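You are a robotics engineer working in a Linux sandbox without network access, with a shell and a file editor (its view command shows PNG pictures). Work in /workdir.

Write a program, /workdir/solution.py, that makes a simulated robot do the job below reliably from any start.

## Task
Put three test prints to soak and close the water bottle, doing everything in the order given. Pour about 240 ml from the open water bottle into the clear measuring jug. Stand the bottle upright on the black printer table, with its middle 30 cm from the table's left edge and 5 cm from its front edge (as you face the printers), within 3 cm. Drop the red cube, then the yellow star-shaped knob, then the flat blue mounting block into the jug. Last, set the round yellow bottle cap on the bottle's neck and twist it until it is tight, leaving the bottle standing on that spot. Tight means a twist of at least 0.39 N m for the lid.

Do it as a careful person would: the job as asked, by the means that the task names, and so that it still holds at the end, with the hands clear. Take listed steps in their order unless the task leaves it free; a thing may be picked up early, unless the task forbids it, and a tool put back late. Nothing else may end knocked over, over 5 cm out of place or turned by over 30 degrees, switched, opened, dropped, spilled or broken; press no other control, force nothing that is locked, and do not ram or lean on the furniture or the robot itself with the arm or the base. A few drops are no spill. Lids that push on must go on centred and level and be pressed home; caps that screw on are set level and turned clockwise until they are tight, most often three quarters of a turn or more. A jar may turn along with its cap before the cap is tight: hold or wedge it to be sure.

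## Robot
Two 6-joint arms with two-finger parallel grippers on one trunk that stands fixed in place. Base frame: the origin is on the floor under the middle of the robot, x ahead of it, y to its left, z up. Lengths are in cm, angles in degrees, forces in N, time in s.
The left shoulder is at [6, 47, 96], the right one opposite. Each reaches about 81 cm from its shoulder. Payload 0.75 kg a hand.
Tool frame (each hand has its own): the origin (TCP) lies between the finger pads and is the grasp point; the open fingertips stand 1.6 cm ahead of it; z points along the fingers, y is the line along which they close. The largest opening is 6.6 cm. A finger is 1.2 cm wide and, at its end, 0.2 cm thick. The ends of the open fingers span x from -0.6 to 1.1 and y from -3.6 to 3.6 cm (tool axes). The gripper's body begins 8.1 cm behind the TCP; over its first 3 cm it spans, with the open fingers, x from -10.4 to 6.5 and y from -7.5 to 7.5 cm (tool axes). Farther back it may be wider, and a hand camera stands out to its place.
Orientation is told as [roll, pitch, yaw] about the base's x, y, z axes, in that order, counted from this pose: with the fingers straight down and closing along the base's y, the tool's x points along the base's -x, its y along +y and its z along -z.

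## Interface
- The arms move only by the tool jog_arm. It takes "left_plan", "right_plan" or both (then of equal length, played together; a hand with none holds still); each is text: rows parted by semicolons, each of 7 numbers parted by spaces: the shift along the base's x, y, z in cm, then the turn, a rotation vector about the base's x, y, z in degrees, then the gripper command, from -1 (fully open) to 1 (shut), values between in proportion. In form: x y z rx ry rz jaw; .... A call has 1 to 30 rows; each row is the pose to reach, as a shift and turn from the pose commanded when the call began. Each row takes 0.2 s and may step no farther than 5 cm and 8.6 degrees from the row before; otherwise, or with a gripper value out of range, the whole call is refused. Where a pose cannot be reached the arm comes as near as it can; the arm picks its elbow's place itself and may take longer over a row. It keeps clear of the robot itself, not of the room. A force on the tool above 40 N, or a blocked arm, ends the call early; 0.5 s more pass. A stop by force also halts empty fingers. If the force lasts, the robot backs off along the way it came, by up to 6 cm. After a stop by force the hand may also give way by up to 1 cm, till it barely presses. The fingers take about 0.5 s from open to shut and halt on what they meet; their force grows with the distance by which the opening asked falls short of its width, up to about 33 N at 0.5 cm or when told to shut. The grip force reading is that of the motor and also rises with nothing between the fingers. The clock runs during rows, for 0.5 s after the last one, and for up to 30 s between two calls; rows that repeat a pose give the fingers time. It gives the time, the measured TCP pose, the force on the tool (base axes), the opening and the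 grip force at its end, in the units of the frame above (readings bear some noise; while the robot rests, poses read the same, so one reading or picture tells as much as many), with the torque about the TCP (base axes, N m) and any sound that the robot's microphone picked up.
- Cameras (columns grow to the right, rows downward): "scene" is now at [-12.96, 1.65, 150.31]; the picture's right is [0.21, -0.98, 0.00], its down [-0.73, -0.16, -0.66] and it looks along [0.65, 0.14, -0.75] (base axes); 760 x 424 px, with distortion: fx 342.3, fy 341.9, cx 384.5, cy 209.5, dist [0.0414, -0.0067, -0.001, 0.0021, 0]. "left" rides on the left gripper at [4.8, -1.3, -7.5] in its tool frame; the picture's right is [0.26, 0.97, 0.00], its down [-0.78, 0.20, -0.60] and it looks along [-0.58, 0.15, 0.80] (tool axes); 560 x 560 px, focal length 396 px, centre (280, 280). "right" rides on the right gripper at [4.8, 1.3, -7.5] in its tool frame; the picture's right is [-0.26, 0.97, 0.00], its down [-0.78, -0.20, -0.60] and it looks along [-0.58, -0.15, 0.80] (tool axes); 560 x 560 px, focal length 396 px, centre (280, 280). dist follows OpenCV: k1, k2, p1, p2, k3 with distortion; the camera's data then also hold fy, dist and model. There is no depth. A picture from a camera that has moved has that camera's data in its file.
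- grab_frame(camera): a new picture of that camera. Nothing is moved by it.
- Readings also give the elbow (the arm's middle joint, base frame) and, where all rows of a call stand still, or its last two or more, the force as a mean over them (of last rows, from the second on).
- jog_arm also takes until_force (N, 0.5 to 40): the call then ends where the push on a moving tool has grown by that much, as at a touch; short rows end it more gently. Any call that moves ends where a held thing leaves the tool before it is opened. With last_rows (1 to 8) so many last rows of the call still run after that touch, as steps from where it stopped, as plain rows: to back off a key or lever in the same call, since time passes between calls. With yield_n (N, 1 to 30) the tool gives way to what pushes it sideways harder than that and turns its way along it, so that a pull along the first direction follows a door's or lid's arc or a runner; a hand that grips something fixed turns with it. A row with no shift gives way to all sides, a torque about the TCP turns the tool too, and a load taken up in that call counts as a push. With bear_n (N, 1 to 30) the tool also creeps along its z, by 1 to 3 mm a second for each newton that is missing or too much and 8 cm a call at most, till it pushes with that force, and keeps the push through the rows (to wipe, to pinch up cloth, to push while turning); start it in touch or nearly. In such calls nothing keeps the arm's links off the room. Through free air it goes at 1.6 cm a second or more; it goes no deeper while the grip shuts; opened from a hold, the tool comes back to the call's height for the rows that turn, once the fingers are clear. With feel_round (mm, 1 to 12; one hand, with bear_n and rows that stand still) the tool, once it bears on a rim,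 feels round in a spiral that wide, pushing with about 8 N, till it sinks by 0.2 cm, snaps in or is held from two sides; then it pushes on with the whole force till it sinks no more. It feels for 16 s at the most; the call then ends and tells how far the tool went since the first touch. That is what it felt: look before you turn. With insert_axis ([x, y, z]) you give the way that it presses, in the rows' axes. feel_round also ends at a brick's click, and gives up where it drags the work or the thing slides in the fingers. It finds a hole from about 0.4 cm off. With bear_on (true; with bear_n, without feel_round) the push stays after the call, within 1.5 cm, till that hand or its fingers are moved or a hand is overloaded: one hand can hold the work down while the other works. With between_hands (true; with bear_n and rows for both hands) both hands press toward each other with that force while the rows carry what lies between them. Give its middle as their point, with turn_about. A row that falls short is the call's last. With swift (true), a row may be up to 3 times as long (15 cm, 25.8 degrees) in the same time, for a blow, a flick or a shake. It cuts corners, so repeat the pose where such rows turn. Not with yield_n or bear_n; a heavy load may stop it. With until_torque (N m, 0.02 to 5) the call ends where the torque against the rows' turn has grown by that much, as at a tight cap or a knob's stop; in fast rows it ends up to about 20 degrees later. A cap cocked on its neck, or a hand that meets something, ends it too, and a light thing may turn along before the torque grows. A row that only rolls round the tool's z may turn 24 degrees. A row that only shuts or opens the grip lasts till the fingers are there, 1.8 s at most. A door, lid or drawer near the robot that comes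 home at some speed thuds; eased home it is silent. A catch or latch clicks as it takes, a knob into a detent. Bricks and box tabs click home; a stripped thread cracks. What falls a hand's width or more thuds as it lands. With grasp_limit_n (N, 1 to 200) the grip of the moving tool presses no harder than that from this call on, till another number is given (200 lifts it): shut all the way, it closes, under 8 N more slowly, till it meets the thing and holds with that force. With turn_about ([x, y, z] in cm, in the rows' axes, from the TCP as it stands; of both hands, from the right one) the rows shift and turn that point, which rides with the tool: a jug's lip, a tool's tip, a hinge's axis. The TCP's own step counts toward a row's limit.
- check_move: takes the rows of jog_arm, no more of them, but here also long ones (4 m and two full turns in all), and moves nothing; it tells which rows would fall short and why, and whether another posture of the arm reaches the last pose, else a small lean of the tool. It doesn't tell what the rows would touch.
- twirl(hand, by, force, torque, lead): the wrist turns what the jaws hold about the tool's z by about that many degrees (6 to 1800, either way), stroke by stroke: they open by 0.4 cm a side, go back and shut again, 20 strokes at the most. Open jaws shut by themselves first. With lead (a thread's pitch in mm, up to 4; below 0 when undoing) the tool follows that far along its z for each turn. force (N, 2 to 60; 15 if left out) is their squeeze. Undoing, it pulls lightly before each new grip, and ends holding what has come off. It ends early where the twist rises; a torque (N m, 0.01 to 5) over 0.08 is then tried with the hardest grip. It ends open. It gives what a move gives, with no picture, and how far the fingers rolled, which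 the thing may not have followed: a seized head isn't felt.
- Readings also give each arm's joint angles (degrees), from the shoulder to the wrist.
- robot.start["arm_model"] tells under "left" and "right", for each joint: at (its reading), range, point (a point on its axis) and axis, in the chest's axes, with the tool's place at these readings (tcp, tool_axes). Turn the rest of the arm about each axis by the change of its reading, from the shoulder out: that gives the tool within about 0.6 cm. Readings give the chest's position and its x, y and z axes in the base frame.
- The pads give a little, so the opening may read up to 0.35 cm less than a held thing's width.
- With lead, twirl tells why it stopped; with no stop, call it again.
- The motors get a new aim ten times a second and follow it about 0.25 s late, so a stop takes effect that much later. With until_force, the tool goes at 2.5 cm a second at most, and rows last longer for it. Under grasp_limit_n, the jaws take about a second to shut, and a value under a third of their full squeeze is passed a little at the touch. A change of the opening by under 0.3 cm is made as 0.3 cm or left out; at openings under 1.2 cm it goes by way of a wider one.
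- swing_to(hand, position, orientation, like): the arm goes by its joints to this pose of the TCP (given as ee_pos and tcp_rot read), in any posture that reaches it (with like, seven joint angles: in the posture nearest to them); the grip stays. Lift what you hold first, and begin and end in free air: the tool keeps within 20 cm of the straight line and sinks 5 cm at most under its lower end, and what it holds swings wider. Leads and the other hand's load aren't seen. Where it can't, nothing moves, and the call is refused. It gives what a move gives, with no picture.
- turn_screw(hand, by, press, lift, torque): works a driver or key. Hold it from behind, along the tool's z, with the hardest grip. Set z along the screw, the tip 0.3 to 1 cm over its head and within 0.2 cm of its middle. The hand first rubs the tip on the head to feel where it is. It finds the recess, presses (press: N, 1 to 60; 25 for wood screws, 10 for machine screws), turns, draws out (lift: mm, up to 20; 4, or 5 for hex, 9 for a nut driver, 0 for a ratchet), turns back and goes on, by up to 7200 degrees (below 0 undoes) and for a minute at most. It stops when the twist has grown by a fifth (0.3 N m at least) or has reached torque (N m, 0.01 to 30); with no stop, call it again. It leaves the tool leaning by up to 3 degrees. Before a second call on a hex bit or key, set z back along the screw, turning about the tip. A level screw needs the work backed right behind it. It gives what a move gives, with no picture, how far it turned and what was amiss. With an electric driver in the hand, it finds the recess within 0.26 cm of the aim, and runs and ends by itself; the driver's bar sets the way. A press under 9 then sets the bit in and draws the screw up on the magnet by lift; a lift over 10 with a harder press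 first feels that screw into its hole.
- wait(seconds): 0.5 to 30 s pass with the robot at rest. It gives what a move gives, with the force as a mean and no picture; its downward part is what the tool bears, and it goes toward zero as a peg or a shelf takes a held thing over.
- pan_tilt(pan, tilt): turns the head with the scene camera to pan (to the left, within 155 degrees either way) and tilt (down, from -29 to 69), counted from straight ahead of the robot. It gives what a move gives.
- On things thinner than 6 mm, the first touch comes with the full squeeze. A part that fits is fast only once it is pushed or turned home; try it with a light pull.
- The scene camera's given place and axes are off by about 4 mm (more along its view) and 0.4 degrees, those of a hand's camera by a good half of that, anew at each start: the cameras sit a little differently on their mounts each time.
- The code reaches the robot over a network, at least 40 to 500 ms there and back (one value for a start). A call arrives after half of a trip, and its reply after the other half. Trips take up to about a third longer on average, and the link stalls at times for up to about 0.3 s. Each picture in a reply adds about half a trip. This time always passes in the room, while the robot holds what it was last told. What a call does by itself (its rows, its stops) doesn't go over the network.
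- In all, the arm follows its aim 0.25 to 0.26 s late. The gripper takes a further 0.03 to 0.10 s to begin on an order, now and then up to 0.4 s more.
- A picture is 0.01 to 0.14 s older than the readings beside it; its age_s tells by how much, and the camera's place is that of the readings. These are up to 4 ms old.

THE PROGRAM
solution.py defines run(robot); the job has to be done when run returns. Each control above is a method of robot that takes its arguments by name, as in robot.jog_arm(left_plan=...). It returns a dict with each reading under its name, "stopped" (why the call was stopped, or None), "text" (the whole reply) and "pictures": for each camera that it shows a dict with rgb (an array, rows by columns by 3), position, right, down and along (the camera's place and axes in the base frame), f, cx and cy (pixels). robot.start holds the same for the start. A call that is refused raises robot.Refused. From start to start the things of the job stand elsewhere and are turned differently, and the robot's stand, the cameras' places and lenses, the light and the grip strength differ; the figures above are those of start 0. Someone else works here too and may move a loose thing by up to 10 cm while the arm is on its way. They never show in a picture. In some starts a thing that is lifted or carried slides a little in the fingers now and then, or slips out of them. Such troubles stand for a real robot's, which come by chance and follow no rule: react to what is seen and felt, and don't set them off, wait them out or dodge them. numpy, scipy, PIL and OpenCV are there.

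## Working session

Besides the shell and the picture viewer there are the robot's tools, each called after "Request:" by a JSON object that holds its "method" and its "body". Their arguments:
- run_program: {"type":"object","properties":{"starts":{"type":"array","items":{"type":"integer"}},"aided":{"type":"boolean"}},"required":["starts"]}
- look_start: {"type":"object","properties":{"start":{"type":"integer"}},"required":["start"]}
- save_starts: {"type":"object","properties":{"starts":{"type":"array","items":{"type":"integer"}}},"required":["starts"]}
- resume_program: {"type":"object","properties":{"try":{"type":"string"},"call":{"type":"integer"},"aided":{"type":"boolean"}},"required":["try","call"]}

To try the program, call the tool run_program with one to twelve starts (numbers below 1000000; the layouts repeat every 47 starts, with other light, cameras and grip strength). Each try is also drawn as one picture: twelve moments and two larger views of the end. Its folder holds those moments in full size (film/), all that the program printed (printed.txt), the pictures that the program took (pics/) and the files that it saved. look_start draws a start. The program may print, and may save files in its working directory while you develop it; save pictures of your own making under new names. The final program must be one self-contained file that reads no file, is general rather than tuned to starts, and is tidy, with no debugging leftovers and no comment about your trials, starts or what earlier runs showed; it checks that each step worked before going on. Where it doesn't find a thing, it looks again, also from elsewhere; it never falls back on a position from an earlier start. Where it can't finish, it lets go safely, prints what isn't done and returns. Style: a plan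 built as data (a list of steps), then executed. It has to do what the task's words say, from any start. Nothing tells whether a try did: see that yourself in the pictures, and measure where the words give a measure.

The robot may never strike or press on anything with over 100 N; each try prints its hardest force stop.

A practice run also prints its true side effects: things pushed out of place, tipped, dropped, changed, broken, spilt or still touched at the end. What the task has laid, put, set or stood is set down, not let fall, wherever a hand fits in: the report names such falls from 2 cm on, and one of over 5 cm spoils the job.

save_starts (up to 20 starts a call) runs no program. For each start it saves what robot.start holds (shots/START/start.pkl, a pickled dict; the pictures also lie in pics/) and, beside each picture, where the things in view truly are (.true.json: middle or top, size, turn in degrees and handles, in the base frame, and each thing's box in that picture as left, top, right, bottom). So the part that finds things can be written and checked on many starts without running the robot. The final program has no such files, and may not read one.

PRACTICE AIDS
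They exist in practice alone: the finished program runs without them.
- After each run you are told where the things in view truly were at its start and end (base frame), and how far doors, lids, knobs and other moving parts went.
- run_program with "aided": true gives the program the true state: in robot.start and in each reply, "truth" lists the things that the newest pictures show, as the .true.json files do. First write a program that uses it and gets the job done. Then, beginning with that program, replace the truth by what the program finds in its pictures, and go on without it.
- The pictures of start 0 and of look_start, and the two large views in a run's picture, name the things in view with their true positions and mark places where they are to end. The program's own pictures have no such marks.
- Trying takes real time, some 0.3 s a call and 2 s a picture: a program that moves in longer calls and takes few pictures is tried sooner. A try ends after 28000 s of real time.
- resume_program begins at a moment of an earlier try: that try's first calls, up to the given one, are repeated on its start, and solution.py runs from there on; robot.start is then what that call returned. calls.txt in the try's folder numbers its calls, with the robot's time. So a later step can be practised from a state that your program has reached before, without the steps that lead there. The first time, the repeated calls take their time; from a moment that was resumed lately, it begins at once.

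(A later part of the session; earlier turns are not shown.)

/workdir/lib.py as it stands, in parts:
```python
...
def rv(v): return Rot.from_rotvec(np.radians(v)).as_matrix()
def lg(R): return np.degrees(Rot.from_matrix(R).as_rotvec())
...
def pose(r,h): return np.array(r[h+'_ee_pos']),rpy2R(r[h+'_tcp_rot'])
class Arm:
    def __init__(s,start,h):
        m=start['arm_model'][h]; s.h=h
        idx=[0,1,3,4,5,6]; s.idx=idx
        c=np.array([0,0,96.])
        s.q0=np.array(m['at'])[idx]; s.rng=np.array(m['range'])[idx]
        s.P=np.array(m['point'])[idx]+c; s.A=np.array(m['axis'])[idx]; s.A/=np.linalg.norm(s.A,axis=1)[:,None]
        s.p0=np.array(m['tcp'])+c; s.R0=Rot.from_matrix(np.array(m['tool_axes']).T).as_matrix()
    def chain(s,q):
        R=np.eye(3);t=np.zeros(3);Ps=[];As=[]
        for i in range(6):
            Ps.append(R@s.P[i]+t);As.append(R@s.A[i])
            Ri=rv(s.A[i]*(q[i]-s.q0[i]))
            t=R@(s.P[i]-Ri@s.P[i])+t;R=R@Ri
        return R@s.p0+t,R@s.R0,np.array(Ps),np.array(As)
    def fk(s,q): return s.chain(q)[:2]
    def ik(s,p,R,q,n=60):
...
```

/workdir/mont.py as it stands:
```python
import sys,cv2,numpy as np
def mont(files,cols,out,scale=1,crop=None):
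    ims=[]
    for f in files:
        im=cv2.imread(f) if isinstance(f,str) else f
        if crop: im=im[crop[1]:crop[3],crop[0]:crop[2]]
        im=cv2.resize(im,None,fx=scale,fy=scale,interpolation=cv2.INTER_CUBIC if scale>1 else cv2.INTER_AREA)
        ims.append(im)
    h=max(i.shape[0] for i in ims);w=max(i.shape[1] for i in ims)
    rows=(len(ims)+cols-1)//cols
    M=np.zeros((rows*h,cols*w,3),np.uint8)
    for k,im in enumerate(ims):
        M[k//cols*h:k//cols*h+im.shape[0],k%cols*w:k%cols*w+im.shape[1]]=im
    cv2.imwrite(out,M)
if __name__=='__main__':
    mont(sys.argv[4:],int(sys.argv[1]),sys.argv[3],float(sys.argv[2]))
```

```bash
cd /workdir; cat > fit.py <<'E'
import sys,pickle
from lib import *
from scipy.optimize import least_squares
np.set_printoptions(precision=2,suppress=True,linewidth=170)
st,F,X,bad,cnt,T=pickle.load(open(sys.argv[1]+'/ba.pkl','rb'))
def grav(A,q):
    p,R,Ps,As=A.chain(q)
    masses=[(2,.8,(Ps[1]+Ps[2])/2+0),(3,.32,Ps[2]*.65+Ps[4]*.35),(4,.41,Ps[2]*.2+Ps[4]*.8),(5,.12,(Ps[4]+Ps[5])/2),(6,.55,p-R[:,2]*10-R[:,0]*1)]
    t=np.zeros(6)
    for n,m,c in masses:
        for i in range(n):t[i]+=As[i]@np.cross((c-Ps[i])/100,[0,0,-9.81*m])
    return t
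for h in('right','left'):
    A=Arm(st,h);G=[f for f in F if f['cam']==h and f['n']>100]
    D=[]
    for f in G:
        p,R=pose(f['rd'],h);q=np.array(f['rd'][h+'_joint angles'])[A.idx]
        pp,RR=A.fk(q)
        q2,e=A.ik(p,R,q)
        D.append((q2,grav(A,q2),R.T@(f['t0']-p),R.T@f['R0'],f['t'],f['R']))
    print(h,'fk err',np.abs(pp-p).max(),'mount',np.mean([d[2] for d in D],0),np.std([d[2] for d in D],0))
    for mode in(0,1,2):
        def res(x,show=False):
            o=[]
            for q,g,ct,cR,t,Rc in D:
                p,R=A.fk(q+x[:6]+(x[12:18]*g if mode>=1 else 0)+(x[24:30]*np.sign(g)*(abs(g)>.03) if mode==2 else 0))
                tt=p+R@(ct+x[6:9]);RR=R@rv(x[9:12])@cR
                B=rv(x[21:24]);tt=B@(tt-[35,0,85])+[35,0,85]+x[18:21];RR=B@RR
                o.append(np.r_[(tt-t)/.05,lg(RR@Rc.T)/.1])
            if show:return np.array(o)*np.r_[[.05]*3,[.1]*3]
            return np.r_[np.ravel(o),x/np.r_[[4]*6,[.2]*3,[.25]*3,[1]*6,[.3]*3,[.2]*3,[.5]*6]]
        s=least_squares(res,np.zeros(30),loss='soft_l1');r=res(s.x,1)
        print(mode,'rms',np.sqrt((r**2).mean(0)),'dq',s.x[:6],'cam',s.x[6:12],'\n   k',s.x[12:18],'base',s.x[18:24],'bl',s.x[24:])
    if len(sys.argv)>2:print(r)
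E
python3 fit.py runs/006_start0;python3 fit.py runs/006_start1
```

```text
right fk err 0.015132070529826791 mount [ 4.71  1.28 -7.41] [0.04 0.05 0.03]
0 rms [0.02 0.02 0.02 0.04 0.04 0.04] dq [ 0.47 -0.07  0.21 -0.99 -1.58  4.44] cam [-0.03 -0.09  0.18  0.07 -0.12  0.02] 
   k [ 0. -0. -0. -0.  0. -0.] base [-0.43 -0.35  0.04 -0.03  0.06 -0.04] bl [0. 0. 0. 0. 0. 0.]
1 rms [0.02 0.02 0.02 0.04 0.03 0.04] dq [ 0.48 -0.12  0.96 -0.97 -1.61  4.45] cam [-0.03 -0.09  0.17  0.06 -0.13  0.02] 
   k [-0.   -0.   -0.2  -0.13  0.16 -0.75] base [-0.4  -0.34  0.02 -0.05  0.06 -0.04] bl [0. 0. 0. 0. 0. 0.]
2 rms [0.01 0.02 0.02 0.03 0.03 0.04] dq [ 0.49 -0.13  0.94 -0.96 -1.61  4.47] cam [-0.03 -0.09  0.18  0.07 -0.14  0.02] 
   k [-0.   -0.   -0.2  -0.21  0.13 -0.14] base [-0.39 -0.34  0.02 -0.05  0.06 -0.04] bl [-0.   -0.    0.01  0.02  0.01 -0.09]
left fk err 0.011694884180418086 mount [ 4.8  -1.23 -7.53] [0.07 0.04 0.04]
0 rms [0.02 0.04 0.05 0.07 0.08 0.05] dq [-0.6  -0.25  0.02  2.11  0.03 -1.13] cam [ 0.08 -0.02 -0.17  0.06 -0.15  0.  ] 
   k [-0.  0.  0. -0.  0.  0.] base [-0.   -0.2  -0.09 -0.24  0.35  0.04] bl [0. 0. 0. 0. 0. 0.]
1 rms [0.02 0.04 0.04 0.06 0.08 0.05] dq [-0.6  -0.25  0.73  2.1   0.03 -1.13] cam [ 0.08 -0.02 -0.2   0.07 -0.16  0.  ] 
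   k [ 0.   -0.01 -0.2  -0.05 -0.01  0.12] base [ 0.01 -0.22 -0.12 -0.23  0.36  0.04] bl [0. 0. 0. 0. 0. 0.]
2 rms [0.02 0.04 0.04 0.06 0.08 0.05] dq [-0.61 -0.24  0.76  2.1   0.02 -1.14] cam [ 0.08 -0.02 -0.2   0.07 -0.15  0.  ] 
   k [ 0.   -0.01 -0.21  0.05 -0.03 -0.05] base [ 0.01 -0.22 -0.13 -0.23  0.36  0.04] bl [-0.   -0.    0.01 -0.02  0.01  0.07]
right fk err 0.037206260608613206 mount [ 4.78  1.31 -7.43] [0.05 0.05 0.02]
0 rms [0.04 0.06 0.04 0.05 0.04 0.04] dq [ 0.7   0.01 -0.19 -1.95 -3.56 -0.72] cam [ 0.25  0.14 -0.13  0.16 -0.01 -0.01] 
   k [-0.  0. -0. -0. -0. -0.] base [-1.08 -0.05 -0.15  0.42  1.12 -0.1 ] bl [0. 0. 0. 0. 0. 0.]
1 rms [0.04 0.06 0.04 0.05 0.04 0.03] dq [ 0.7   0.17 -0.26 -1.95 -3.54 -0.72] cam [ 0.25  0.14 -0.14  0.16 -0.01 -0.01] 
   k [-0.   -0.01 -0.    0.23 -0.06 -0.29] base [-1.08 -0.07 -0.11  0.46  1.1  -0.1 ] bl [0. 0. 0. 0. 0. 0.]
2 rms [0.04 0.06 0.04 0.05 0.05 0.04] dq [ 0.71  0.19 -0.21 -1.95 -3.54 -0.71] cam [ 0.24  0.14 -0.13  0.16 -0.02 -0.01] 
   k [-0.   -0.01 -0.01 -0.3  -0.03 -0.17] base [-1.07 -0.06 -0.07  0.5   1.07 -0.1 ] bl [-0.    0.   -0.    0.06 -0.01 -0.01]
left fk err 0.042873581959739226 mount [ 4.8  -1.27 -7.51] [0.04 0.07 0.02]
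0 rms [0.05 0.08 0.04 0.05 0.07 0.06] dq [ 0.25  0.63 -0.87 -0.13 -1.39  3.15] cam [-0.36  0.02  0.62  0.05  0.12 -0.01] 
   k [ 0. -0.  0.  0. -0.  0.] base [-0.46  0.37  0.05  0.02  0.77  0.04] bl [0. 0. 0. 0. 0. 0.]
1 rms [0.05 0.07 0.04 0.05 0.06 0.07] dq [ 0.25  0.48 -2.65 -0.13 -1.31  3.16] cam [-0.37  0.02  0.66  0.05  0.1  -0.01] 
   k [ 0.    0.04  0.51  0.45 -0.24 -0.15] base [-0.48  0.38  0.07  0.03  0.77  0.04] bl [0. 0. 0. 0. 0. 0.]
2 rms [0.05 0.07 0.04 0.05 0.06 0.07] dq [ 0.25  0.47 -2.69 -0.14 -1.3   3.16] cam [-0.37  0.02  0.66  0.06  0.09 -0.01] 
   k [-0.    0.04  0.54  0.03 -0.24 -0.2 ] base [-0.48  0.38  0.08  0.02  0.77  0.04] bl [ 0.    0.01 -0.03  0.04 -0.01  0.  ]
```

```bash
mkdir -p /workdir/src; cd /workdir; cat > src/a_geom.py <<'E'
import cv2
import numpy as np
from scipy import ndimage, sparse
from scipy.optimize import brentq, least_squares
from scipy.spatial.transform import Rotation

HANDS = ("left", "right")
UP = np.array([0.0, 0.0, 1.0])
TOOL_DOWN = np.diag([-1.0, 1.0, -1.0])


class Trouble(Exception):
    """A step could not be done."""


# ---------------------------------------------------------------- geometry (cm, degrees)

def turn(vector):
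    return Rotation.from_rotvec(np.asarray(vector, float), degrees=True).as_matrix()


def turn_vector(matrix):
    return Rotation.from_matrix(matrix).as_rotvec(degrees=True)


def about(axis, angle):
    """Rotation matrices about the x (0), y (1) or z (2) axis, for one angle or many."""
    angle = np.radians(np.asarray(angle, float))
    i, j = (axis + 1) % 3, (axis + 2) % 3
    matrix = np.zeros(angle.shape + (3, 3))
    matrix[..., axis, axis] = 1
    matrix[..., i, i] = matrix[..., j, j] = np.cos(angle)
    matrix[..., j, i] = np.sin(angle)
    matrix[..., i, j] = -np.sin(angle)
    return matrix


def tool_axes(heading, dip, roll=0.0):
    """Tool axes for fingers that point along a compass heading, dip degrees below level."""
    return about(2, heading) @ about(1, np.asarray(dip, float) - 90) @ TOOL_DOWN @ about(2, roll)


def level(heading):
    return about(2, heading)[..., 0]


def heading_of(vector):
    return np.degrees(np.arctan2(vector[..., 1], vector[..., 0]))


def norm(vector):
    return np.linalg.norm(vector, axis=-1)


def unit(vector):
    return vector / norm(vector)[..., None]


def wrap(angle, period=360.0):
    return (angle + period / 2) % period - period / 2


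class Kinematics:
    """One arm: shoulder yaw and pitch, elbow, and a roll-pitch-roll wrist."""

    JOINTS = [0, 1, 3, 4, 5, 6]

    def __init__(self, start, hand):
        model = start["arm_model"][hand]
        points = np.array(model["point"])[self.JOINTS]
        upper = points[2] - points[1]
        self.side = np.sign(model["axis"][0][2])
        self.shoulder = points[1] + np.round(start["chest position"], 1)
        self.upper, self.fore = norm(upper), norm(points[4] - points[2])
        self.hand = norm(np.array(model["tcp"]) - points[4])
        outward = upper @ level(self.side * model["at"][0])
        self.bend = np.degrees(np.arctan2(outward, upper[2])) - model["at"][1]
        self.limits = np.array(model["range"])[self.JOINTS]

    def links(self, joints):
        """Elbow, wrist, forearm axes, TCP and tool axes."""
        q = np.moveaxis(np.asarray(joints, float), -1, 0)
        yaw = about(2, self.side * q[0])
        elbow = self.shoulder + self.upper * (yaw @ about(1, q[1] + self.bend))[..., 2]
        forearm = yaw @ about(1, q[1] + q[2] - 90)
        wrist = elbow + self.fore * forearm[..., 0]
        axes = forearm @ about(0, self.side * q[3]) @ about(1, q[4]) @ about(0, self.side * q[5]) @ about(1, 90)
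        return elbow, wrist, forearm, wrist + self.hand * axes[..., 2], axes

    def forward(self, joints):
        return self.links(joints)[3:]

    def inverse(self, tcp, axes, bent):
        """Joint angles with the wrist bent down (1) or up (-1); NaN where out of reach."""
        reach = tcp - self.hand * axes[..., 2] - self.shoulder
        span = norm(reach)
        with np.errstate(invalid="ignore"):
            lift = np.degrees(np.arccos((self.upper ** 2 + span ** 2 - self.fore ** 2) / (2 * self.upper * span)))
            drop = np.degrees(np.arccos((self.fore ** 2 + span ** 2 - self.upper ** 2) / (2 * self.fore * span)))
        rise, yaw = np.degrees(np.arcsin(reach[..., 2] / span)), heading_of(reach)
        pitch = 90 - rise - lift - self.bend
        forearm = about(2, yaw) @ about(1, drop - rise)
        m = np.swapaxes(forearm, -1, -2) @ axes @ about(1, -90)
        wrist = np.degrees([np.arctan2(bent * m[..., 1, 0], -bent * m[..., 2, 0]),
                            bent * np.arccos(np.clip(m[..., 0, 0], -1, 1)),
                            np.arctan2(bent * m[..., 0, 1], bent * m[..., 0, 2])])
        return np.stack([self.side * yaw, pitch, drop - rise + 90 - pitch,
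                         self.side * wrist[0], wrist[1], self.side * wrist[2]], -1)

    def refine(self, tcp, axes, joints):
        """The joint angles near the given ones that put the tool at this pose."""
        def error(q):
            place, turned = self.forward(q)
            return np.r_[place - tcp, 0.1 * turn_vector(turned @ axes.T), 0.003 * (q - joints)]
        return least_squares(error, joints, method="lm").x
E
cat > build.sh <<'E'
cd /workdir; python3 - <<'P'
import glob
open('sol.py','w').write('\n\n'.join(open(f).read() for f in sorted(glob.glob('src/*.py'))))
P
E
sh build.sh; cat > t1.py <<'E'
from sol import *
import pickle
np.set_printoptions(precision=3,suppress=True,linewidth=170)
for h in HANDS:
    M=[];MR=[]
    for s in range(40):
        d=pickle.load(open(f'shots/{s}/start.pkl','rb'));K=Kinematics(d,h);m=d['arm_model'][h]
        q=np.array(m['at'])[K.JOINTS];p,R=K.forward(q)
        Rm=np.array(m['tool_axes']).T;c=d['pictures'][h]
        M.append(Rm.T@(c['position']-np.array(d[h+'_ee_pos'])));MR.append(Rm.T@np.array([c['right'],c['down'],c['along']]).T)
        if s<3:print(K.upper,K.fore,K.hand,K.bend,p-d[h+'_ee_pos'],turn_vector(R@Rm.T),K.inverse(p,R,1)-q, K.forward(K.inverse(p,R,-1))[0]-p,np.abs(K.forward(K.inverse(p,R,-1))[1]-R).max())
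    print(np.mean(M,0),np.std(M,0));print(np.mean(MR,0).T.round(4),np.std(MR,0).max())
st,F,X,bad,cnt,T=pickle.load(open('runs/006_start0/ba.pkl','rb'))
import matplotlib
E
python3 t1.py
cat > t2.py <<'E'
import pickle,numpy as np,cv2
st,F,X,bad,cnt,T=pickle.load(open('runs/006_start0/ba.pkl','rb'))
g=(bad<.8)&(cnt>=3)
P=X[g]
im=np.full((700,1500,3),30,np.uint8)
for p in P:
    if p[2]<70:continue
    c=cv2.applyColorMap(np.uint8([[np.clip((p[2]-74)*6,0,255)]]),cv2.COLORMAP_JET)[0,0].tolist()
    cv2.circle(im,(int(450-p[1]*6),int(700-p[0]*6)),1,c,-1)
    if -50<p[1]<25:cv2.circle(im,(int(880+p[0]*6),int(650-(p[2]-70)*6)),1,cv2.applyColorMap(np.uint8([[np.clip((p[1]+50)*3.4,0,255)]]),cv2.COLORMAP_JET)[0,0].tolist(),-1)
for v in range(-70,80,10):cv2.putText(im,str(v),(450-v*6-8,695),0,.4,(255,255,255));cv2.line(im,(450-v*6,0),(450-v*6,680),(60,60,60))
for v in range(0,120,10):cv2.putText(im,str(v),(0,700-v*6),0,.4,(255,255,255));cv2.line(im,(20,700-v*6),(880,700-v*6),(60,60,60));cv2.putText(im,str(v),(880+v*6,670),0,.4,(255,255,255));cv2.putText(im,str(v+70),(890,650-v*6),0,.4,(255,255,255))
cv2.imwrite('v/a.png',im)
E
python3 t2.py
```

```text
30.584837746831354 29.997968264534187 19.98130626360549 11.22693474446384 [-0.021  0.002 -0.018] [ 0.003  0.044 -0.043] [ 0. -0.  0. -0.  0.  0.] [-0.  0.  0.] 2.688821387764051e-16
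30.586207676009785 30.001594957601842 19.981153620349357 11.221265461920204 [ 0.002 -0.    -0.015] [ 0.006  0.056 -0.048] [ 0.  0. -0.  0.  0.  0.] [0. 0. 0.] 2.0469737016526324e-16
30.58537885984086 30.00623101957325 19.97140706109612 11.22497230335314 [ 0.015 -0.002 -0.016] [ 0.001  0.045 -0.045] [-0. -0. -0.  0.  0.  0.] [-0.  0.  0.] 2.0729945537922845e-16
[ 4.771 -1.24  -7.506] [0.064 0.07  0.017]
[[ 0.256  0.967 -0.   ]
 [-0.776  0.205 -0.597]
 [-0.577  0.153  0.802]] 0.0007320687866429889
30.581497674247416 29.999368326683143 19.971026513426892 11.231348741779607 [-0.013 -0.004 -0.001] [0.002 0.046 0.042] [ 0.  0. -0. -0.  0. -0.] [-0.  0.  0.] 1.3530843112619095e-16
30.5834939142015 29.99484622397654 19.970613410709248 11.239259748808752 [0.001 0.003 0.006] [-0.001  0.051  0.04 ] [ 0. -0.  0. -0.  0.  0.] [-0. -0.  0.] 2.6281060661048627e-16
30.586093245133483 29.997989932660488 19.970973937191946 11.220353314131266 [-0.015 -0.    -0.006] [-0.004  0.046  0.038] [-0. -0.  0. -0. -0. -0.] [-0.  0. -0.] 2.42861286636753e-16
[ 4.743  1.273 -7.419] [0.069 0.06  0.016]
[[-0.256  0.967 -0.   ]
 [-0.776 -0.206 -0.597]
 [-0.577 -0.153  0.802]] 0.0007653053873021875Traceback (most recent call last):
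  File "/workdir/t1.py", line 14, in <module>
    import matplotlib
ModuleNotFoundError: No module named 'matplotlib'
```

View /workdir/v/a.png

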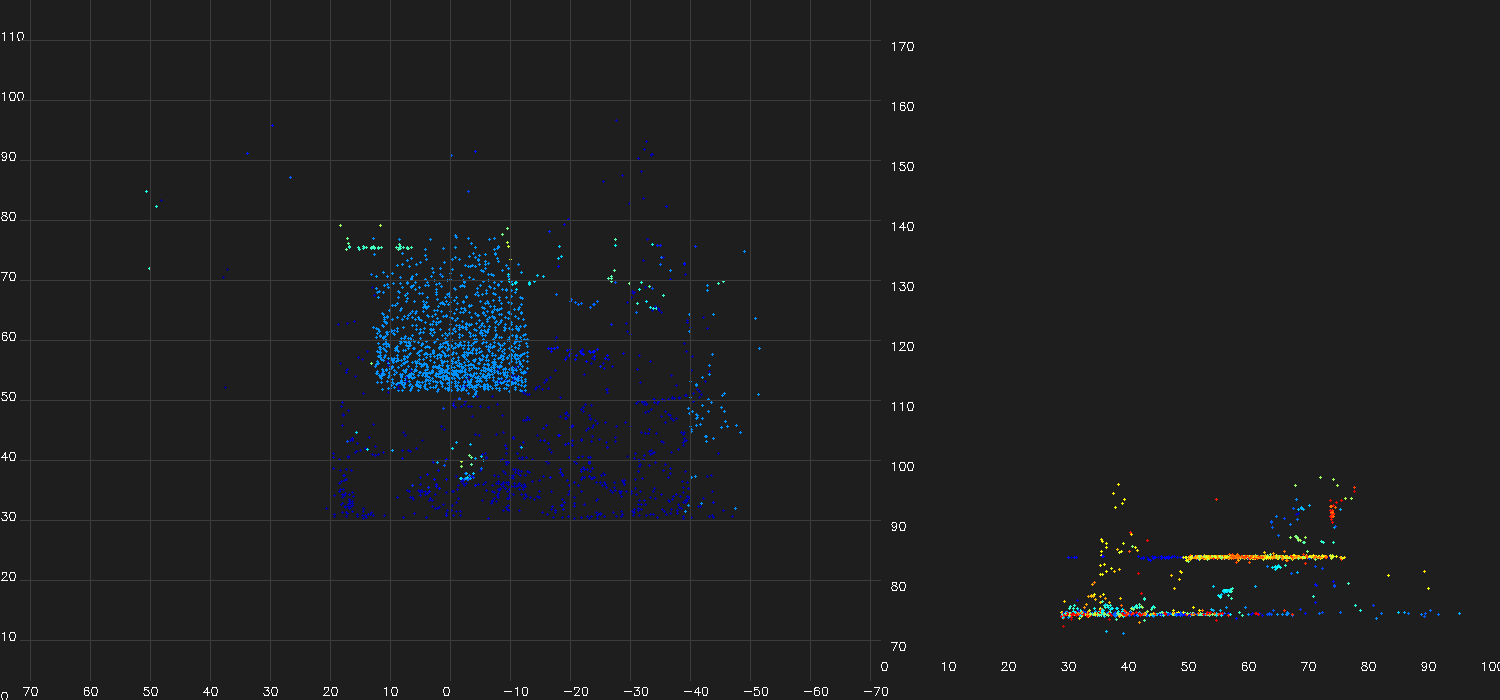

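```bash
cd /workdir; cat > dev.py <<'E'
from sol import *
import pickle,os
np.set_printoptions(precision=2,suppress=True,linewidth=190)
def P(*a):print(*a,file=open('o.txt','a'))
class Rec:
    """records all calls"""
    def __init__(s,robot):s._r=robot;s.start=robot.start;s.Refused=robot.Refused;s.log=[('start',{},robot.start)]
    def __getattr__(s,n):
        def f(**k):
            r=getattr(s._r,n)(**k);s.log.append((n,k,r))
            if r.get('stopped'):P('STOP',n,r['stopped'])
            return r
        return f
    def save(s):pickle.dump(s.log,open('log.pkl','wb'))
E
cat > solution.py <<'E'
import sys,os
sys.path.insert(0,'/workdir')
from dev import *
def run(robot):
    R=Rec(robot);K={h:Kinematics(robot.start,h) for h in HANDS};cmd={}
    def read(r,h):
        return K[h].refine(np.array(r[h+'_ee_pos']),Rotation.from_euler('xyz',r[h+'_tcp_rot'],degrees=True).as_matrix()@TOOL_DOWN,np.array(r[h+'_joint angles'])[K[h].JOINTS])
    def swing(h,q):
        p,A=K[h].forward(q)
        r=R.swing_to(hand=h,position=p.tolist(),orientation=Rotation.from_matrix(A@TOOL_DOWN.T).as_euler('xyz',degrees=True).tolist(),like=np.insert(q,2,0).tolist())
        cmd[h]=q.copy();P('swing',h,r['time_s'],q,read(r,h)-q);return r
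    def go(h,q,n=None,hold=0,jaw=-1,tag=''):
        q0=cmd[h];n=n or max(1,int(np.ceil(np.abs(q-q0).sum()/7)))
        for a in range(0,n,20):
            p0,A0=K[h].forward(cmd[h]);rows=[]
            for i in range(a+1,min(n,a+20)+1):
                qq=q0+(q-q0)*i/n;p,A=K[h].forward(qq);rows.append(' '.join(f'{x:.3f}' for x in np.r_[p-p0,turn_vector(A@A0.T),jaw]))
            r=R.jog_arm(**{h+'_plan':';'.join(rows+rows[-1:]*hold)});cmd[h]=qq
        P(tag,h,r['time_s'],'d',q-q0,'err',read(r,h)-q);return r
    R.pan_tilt(pan=0,tilt=50)
    swing('left',K['left'].inverse(np.array([25,25,112.]),tool_axes(-20,90),1))
    h='right'
    q=K[h].inverse(np.array([28,-22,110.]),tool_axes(30,80),1)
    r=swing(h,q);P(r['text'][-400:])
    r=R.wait(seconds=1);P('wait',read(r,h)-q)
    for d in[2,.3,.3,-.3,-.3,-.3,-.3,-.3,-.3,-.3,-.3,-2,4,-4]:
        go(h,cmd[h]+d,n=3 if abs(d)>1 else 1)
        if abs(d)>1:
            r=R.wait(seconds=1);P('wait',read(r,h)-cmd[h])
            c=R.grab_frame(camera=h)['pictures'][h];p,A=K[h].forward(read(r,h));P('mount',A.T@(c['position']-p))
    # through the singularity
    q=K[h].inverse(np.array([30,-10,106.]),tool_axes(50,5),-1);P(q)
    go(h,q,tag='sing');R.grab_frame(camera='scene')
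    q2=K['left'].inverse(np.array([26,16,112.]),tool_axes(-80,45),1);P(q2)
    go('left',q2);R.grab_frame(camera='left')
    for roll in (60,120):
        go(h,q+[0,0,0,0,0,roll-30]);R.grab_frame(camera='left');R.grab_frame(camera='scene')
    go(h,q)
    swing('left',K['left'].inverse(np.array([25,25,112.]),tool_axes(-20,90),1))
    for p,az,dip,roll,b in[([28,-14,100],45,5,0,-1),([28,-14,88],45,8,0,-1),([28,-14,88],45,8,90,-1),([28,-14,88],45,8,150,-1)]:
        q=K[h].inverse(np.array(p,float),tool_axes(az,dip,roll),b);P(q)
        if roll==90:go(h,K[h].inverse(np.array([28,-14,96.]),tool_axes(az,dip,0),b));q=K[h].inverse(np.array([28,-14,96.]),tool_axes(az,dip,roll),b)
        if roll==150:q=cmd[h]+[0,0,0,0,0,50]
        go(h,q);R.grab_frame(camera=h);R.grab_frame(camera='scene')
    R.save()
E
```

```text
(no output)
```

Request:
{"method": "run_program", "body": {"starts": [2]}}

```text
start 2: the program ran to its end; ended at 79 s after 53 calls; force stops 0; side effects: none; picture: runs/007_start2/film.png
truly, at the start (base frame, cm): water bottle middle [43.4, -3.1, 86.6], turned 163.0 degrees; measuring jug middle [37.0, 14.5, 83.2], turned -7.0 degrees; printer table top [40.0, 3.0, 76.0], turned -90.0 degrees; printed cube middle [32.6, 3.4, 77.5], turned 98.0 degrees; printed knob middle [44.0, -11.0, 77.3], turned -90.0 degrees; printed mount middle [44.0, -18.0, 77.0], turned -90.0 degrees; lid middle [33.0, -4.0, 76.6], turned -90.0 degrees; belt tension knob middle [48.7, 1.0, 81.6], turned to 150.0 degrees (shut 0.0, open 180.0); printed bracket middle [35.1, -18.8, 77.0], turned 2.0 degrees; blue mount brass insert middle [44.0, -18.0, 78.3], slid to -0.0 (shut 0.0, open 0.6); printed fan cover middle [39.3, -26.3, 77.3], turned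 -85.0 degrees; data cable middle [51.8, 2.2, 78.5]; filament scrap middle [47.7, -19.1, 76.2], turned -70.0 degrees
truly, at the end (base frame, cm): water bottle middle [43.4, -3.1, 86.6], turned 163.0 degrees; measuring jug middle [37.0, 14.5, 83.2], turned -7.0 degrees; printer table top [40.0, 3.0, 76.0], turned -90.0 degrees; printed cube middle [32.6, 3.4, 77.5], turned 98.0 degrees; printed knob middle [44.0, -11.0, 77.3], turned -90.0 degrees; printed mount middle [44.0, -18.0, 77.0], turned -90.0 degrees; printed bracket middle [35.1, -18.8, 77.0], turned 2.0 degrees; lid middle [33.0, -4.0, 76.6], turned -90.0 degrees; blue mount brass insert middle [44.0, -18.0, 78.3], slid to -0.0 (shut 0.0, open 0.6); printed fan cover middle [39.3, -26.3, 77.3], turned -85.0 degrees; filament scrap middle [47.7, -19.1, 76.2], turned -70.0 degrees; belt tension knob middle [48.7, 1.0, 81.6], turned to 150.0 degrees (shut 0.0, open 180.0); data cable middle [51.8, 2.2, 78.5]; small printer print key middle [57.5, -19.7, 79.6], slid to -0.0 (shut 0.0, open 0.2); small printer heat key middle [57.4, -21.8, 79.6], slid to -0.0 (shut 0.0, open 0.2); small printer park key middle [57.3, -23.9, 79.6], slid to -0.0 (shut 0.0, open 0.2)
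truly, parts that move: belt tension knob turns from 0 (shut) to 180 (open) degrees: 150 at the start, 150 to 150 on the way, 150 at the end; blue mount brass insert slides from 0 (shut) to 6 (open) mm: -0 at the start, -0 to -0 on the way, -0 at the end; small printer heat key slides from 0 (shut) to 2 (open) mm: -0 at the start, -0 to -0 on the way, -0 at the end; small printer park key slides from 0 (shut) to 2 (open) mm: -0 at the start, -0 to -0 on the way, -0 at the end; small printer print key slides from 0 (shut) to 2 (open) mm: -0 at the start, -0 to -0 on the way, -0 at the end; camera light button slides from 0 (shut) to 2 (open) mm: -0 at the start, -0 to -0 on the way, -0 at the end; large printer print key slides from 0 (shut) to 2 (open) mm: -0 at the start, -0 to -0 on the way, -0 at the end
```

```bash
cd /workdir; cat runs/007_start2/o.txt | cut -c1-170; python3 -c "
from mont import *
import glob
d='runs/007_start2/pics/'
l=sorted(glob.glob(d+'*left.png'))[1:];r=sorted(glob.glob(d+'*right.png'))[-4:];s=sorted(glob.glob(d+'*scene.png'))[1:]
s=[cv2.resize(cv2.imread(f)[80:300,320:540],(560,560),interpolation=cv2.INTER_CUBIC) for f in s]
mont(l+s[:3]+r[1:],3,'v/b.png',.9)"
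```

```text
swing left 3.0 [ 49.18 -12.07  91.72   0.   100.35  29.18] [ 0.34  1.8  -0.27  0.01  0.31  0.33]
swing right 4.9 [ 50.77 -10.85  94.95  -3.54  86.54  20.69] [ 0.15  1.95 -0.32  0.3   0.61  0.12]
8.07, -21.61, 109.01]
right_tcp_rot: [-0.5, -7.8, 30.1]
right_contact_force: [8.5, 13.0, 6.4]
right_wrist_torque: [-0.21, 0.32, -0.02]
right_width: 6.59
right_finger_force: 0.1
right_joint angles: [50.9, -8.9, 0.0, 94.6, -3.2, 87.3, 20.8]
right_elbow: [6.81, -45.99, 126.6]
chest position: [0.02, 0.0, 96.01]
chest axes: [[1.0, 0.0, 0.0], [0.0, 1.0, 0.0], [0.0, 0.0, 1.0]]
head pan, tilt: [0.0, 50.0]
wait [ 0.06  1.91 -0.2   0.35  0.62  0.03]
 right 8.1 d [2. 2. 2. 2. 2. 2.] err [-0.2  -0.14  0.02 -0.27 -0.33 -0.02]
wait [-0.23  0.03  0.01 -0.03  0.07 -0.06]
mount [ 4.74  1.2  -7.41]
 right 11.4 d [0.3 0.3 0.3 0.3 0.3 0.3] err [ 0.03 -0.02 -0.12 -0.17 -0.18  0.21]
 right 12.5 d [0.3 0.3 0.3 0.3 0.3 0.3] err [-0.15 -0.22  0.12 -0.12 -0.29  0.03]
 right 13.5 d [-0.3 -0.3 -0.3 -0.3 -0.3 -0.3] err [0.09 0.2  0.46 0.08 0.11 0.17]
 right 14.6 d [-0.3 -0.3 -0.3 -0.3 -0.3 -0.3] err [-0.02  0.46  0.75  0.41  0.23  0.16]
 right 15.6 d [-0.3 -0.3 -0.3 -0.3 -0.3 -0.3] err [0.24 0.81 0.62 0.08 0.21 0.44]
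 right 16.6 d [-0.3 -0.3 -0.3 -0.3 -0.3 -0.3] err [0.04 1.08 0.65 0.25 0.41 0.24]
 right 17.7 d [-0.3 -0.3 -0.3 -0.3 -0.3 -0.3] err [0.04 1.39 0.69 0.22 0.34 0.15]
 right 18.7 d [-0.3 -0.3 -0.3 -0.3 -0.3 -0.3] err [ 0.28  1.64  0.83 -0.02  0.31  0.41]
 right 19.8 d [-0.3 -0.3 -0.3 -0.3 -0.3 -0.3] err [0.19 1.78 0.74 0.12 0.36 0.21]
 right 20.8 d [-0.3 -0.3 -0.3 -0.3 -0.3 -0.3] err [0.11 1.82 0.71 0.25 0.44 0.23]
 right 22.2 d [-2. -2. -2. -2. -2. -2.] err [0.29 1.74 0.84 0.13 0.43 0.19]
wait [ 0.11  1.57  0.71  0.26  0.05 -0.01]
mount [ 4.72  1.19 -7.39]
 right 26.0 d [4. 4. 4. 4. 4. 4.] err [-0.26 -0.29  0.05 -0.32 -0.22 -0.38]
wait [-0.18 -0.3   0.23 -0.28 -0.29 -0.39]
mount [ 4.68  1.2  -7.41]
 right 29.8 d [-4. -4. -4. -4. -4. -4.] err [ 0.05  1.6   0.81  0.36  0.4  -0.17]
wait [-0.14  1.55  0.65  0.31  0.43 -0.27]
mount [ 4.72  1.2  -7.4 ]
[ 62.74  -9.12 137.99  22.07 -35.78 -17.08]
sing right 41.0 d [  13.77    3.53   44.83   27.4  -120.53  -35.97] err [ 0.06  0.    0.02  0.46  0.63 -0.42]
[ 44.25 -21.6  111.53  30.27  55.04 -45.47]
 left 48.6 d [ -4.94  -9.54  19.81  30.27 -45.31 -74.66] err [ 0.3   1.53 -0.16 -0.99  0.29  0.74]
 right 51.0 d [ 0.  0.  0. -0. -0. 30.] err [-0.01  0.06  0.23 -0.    0.26 -0.41]
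 right 54.6 d [ 0.  0.  0.  0.  0. 60.] err [ 0.05  0.16  0.22  0.35  0.07 -0.59]
 right 59.3 d [  0.   0.   0.   0.   0. -90.] err [ 0.06  0.29  0.28 -0.02  0.15  0.27]
swing left 61.2 [ 49.18 -12.07  91.72   0.   100.35  29.18] [-0.2  -0.2   1.13  0.2  -0.58 -0.16]
[ 67.27  -4.77 150.04  28.07 -53.35 -15.61]
 right 63.5 d [  4.53   4.34  12.05   6.   -17.57   1.46] err [-0.43 -0.48 -0.12 -0.29  1.06 -0.04]
[ 67.14  25.02 150.09  22.48 -77.48  -1.88]
 right 67.5 d [ -0.12  29.8    0.06  -5.59 -24.13  13.73] err [ 0.13 -0.4   0.25  0.28  0.83 -0.17]
[ 67.14  25.02 150.09  22.48 -77.48  88.12]
 right 70.9 d [  0.   -22.3    0.94   3.64  19.52  -9.46] err [-0.22  1.43 -0.06 -0.45  0.39  0.15]
 right 74.3 d [ 0.  0.  0.  0.  0. 90.] err [-0.09  1.3   0.02 -0.25  0.32 -0.02]
[ 67.14  25.02 150.09  22.48 -77.48 148.12]
 right 77.7 d [ 0.  0.  0.  0.  0. 50.] err [-0.13  1.28  0.05 -0.19  0.39 -0.21]
```

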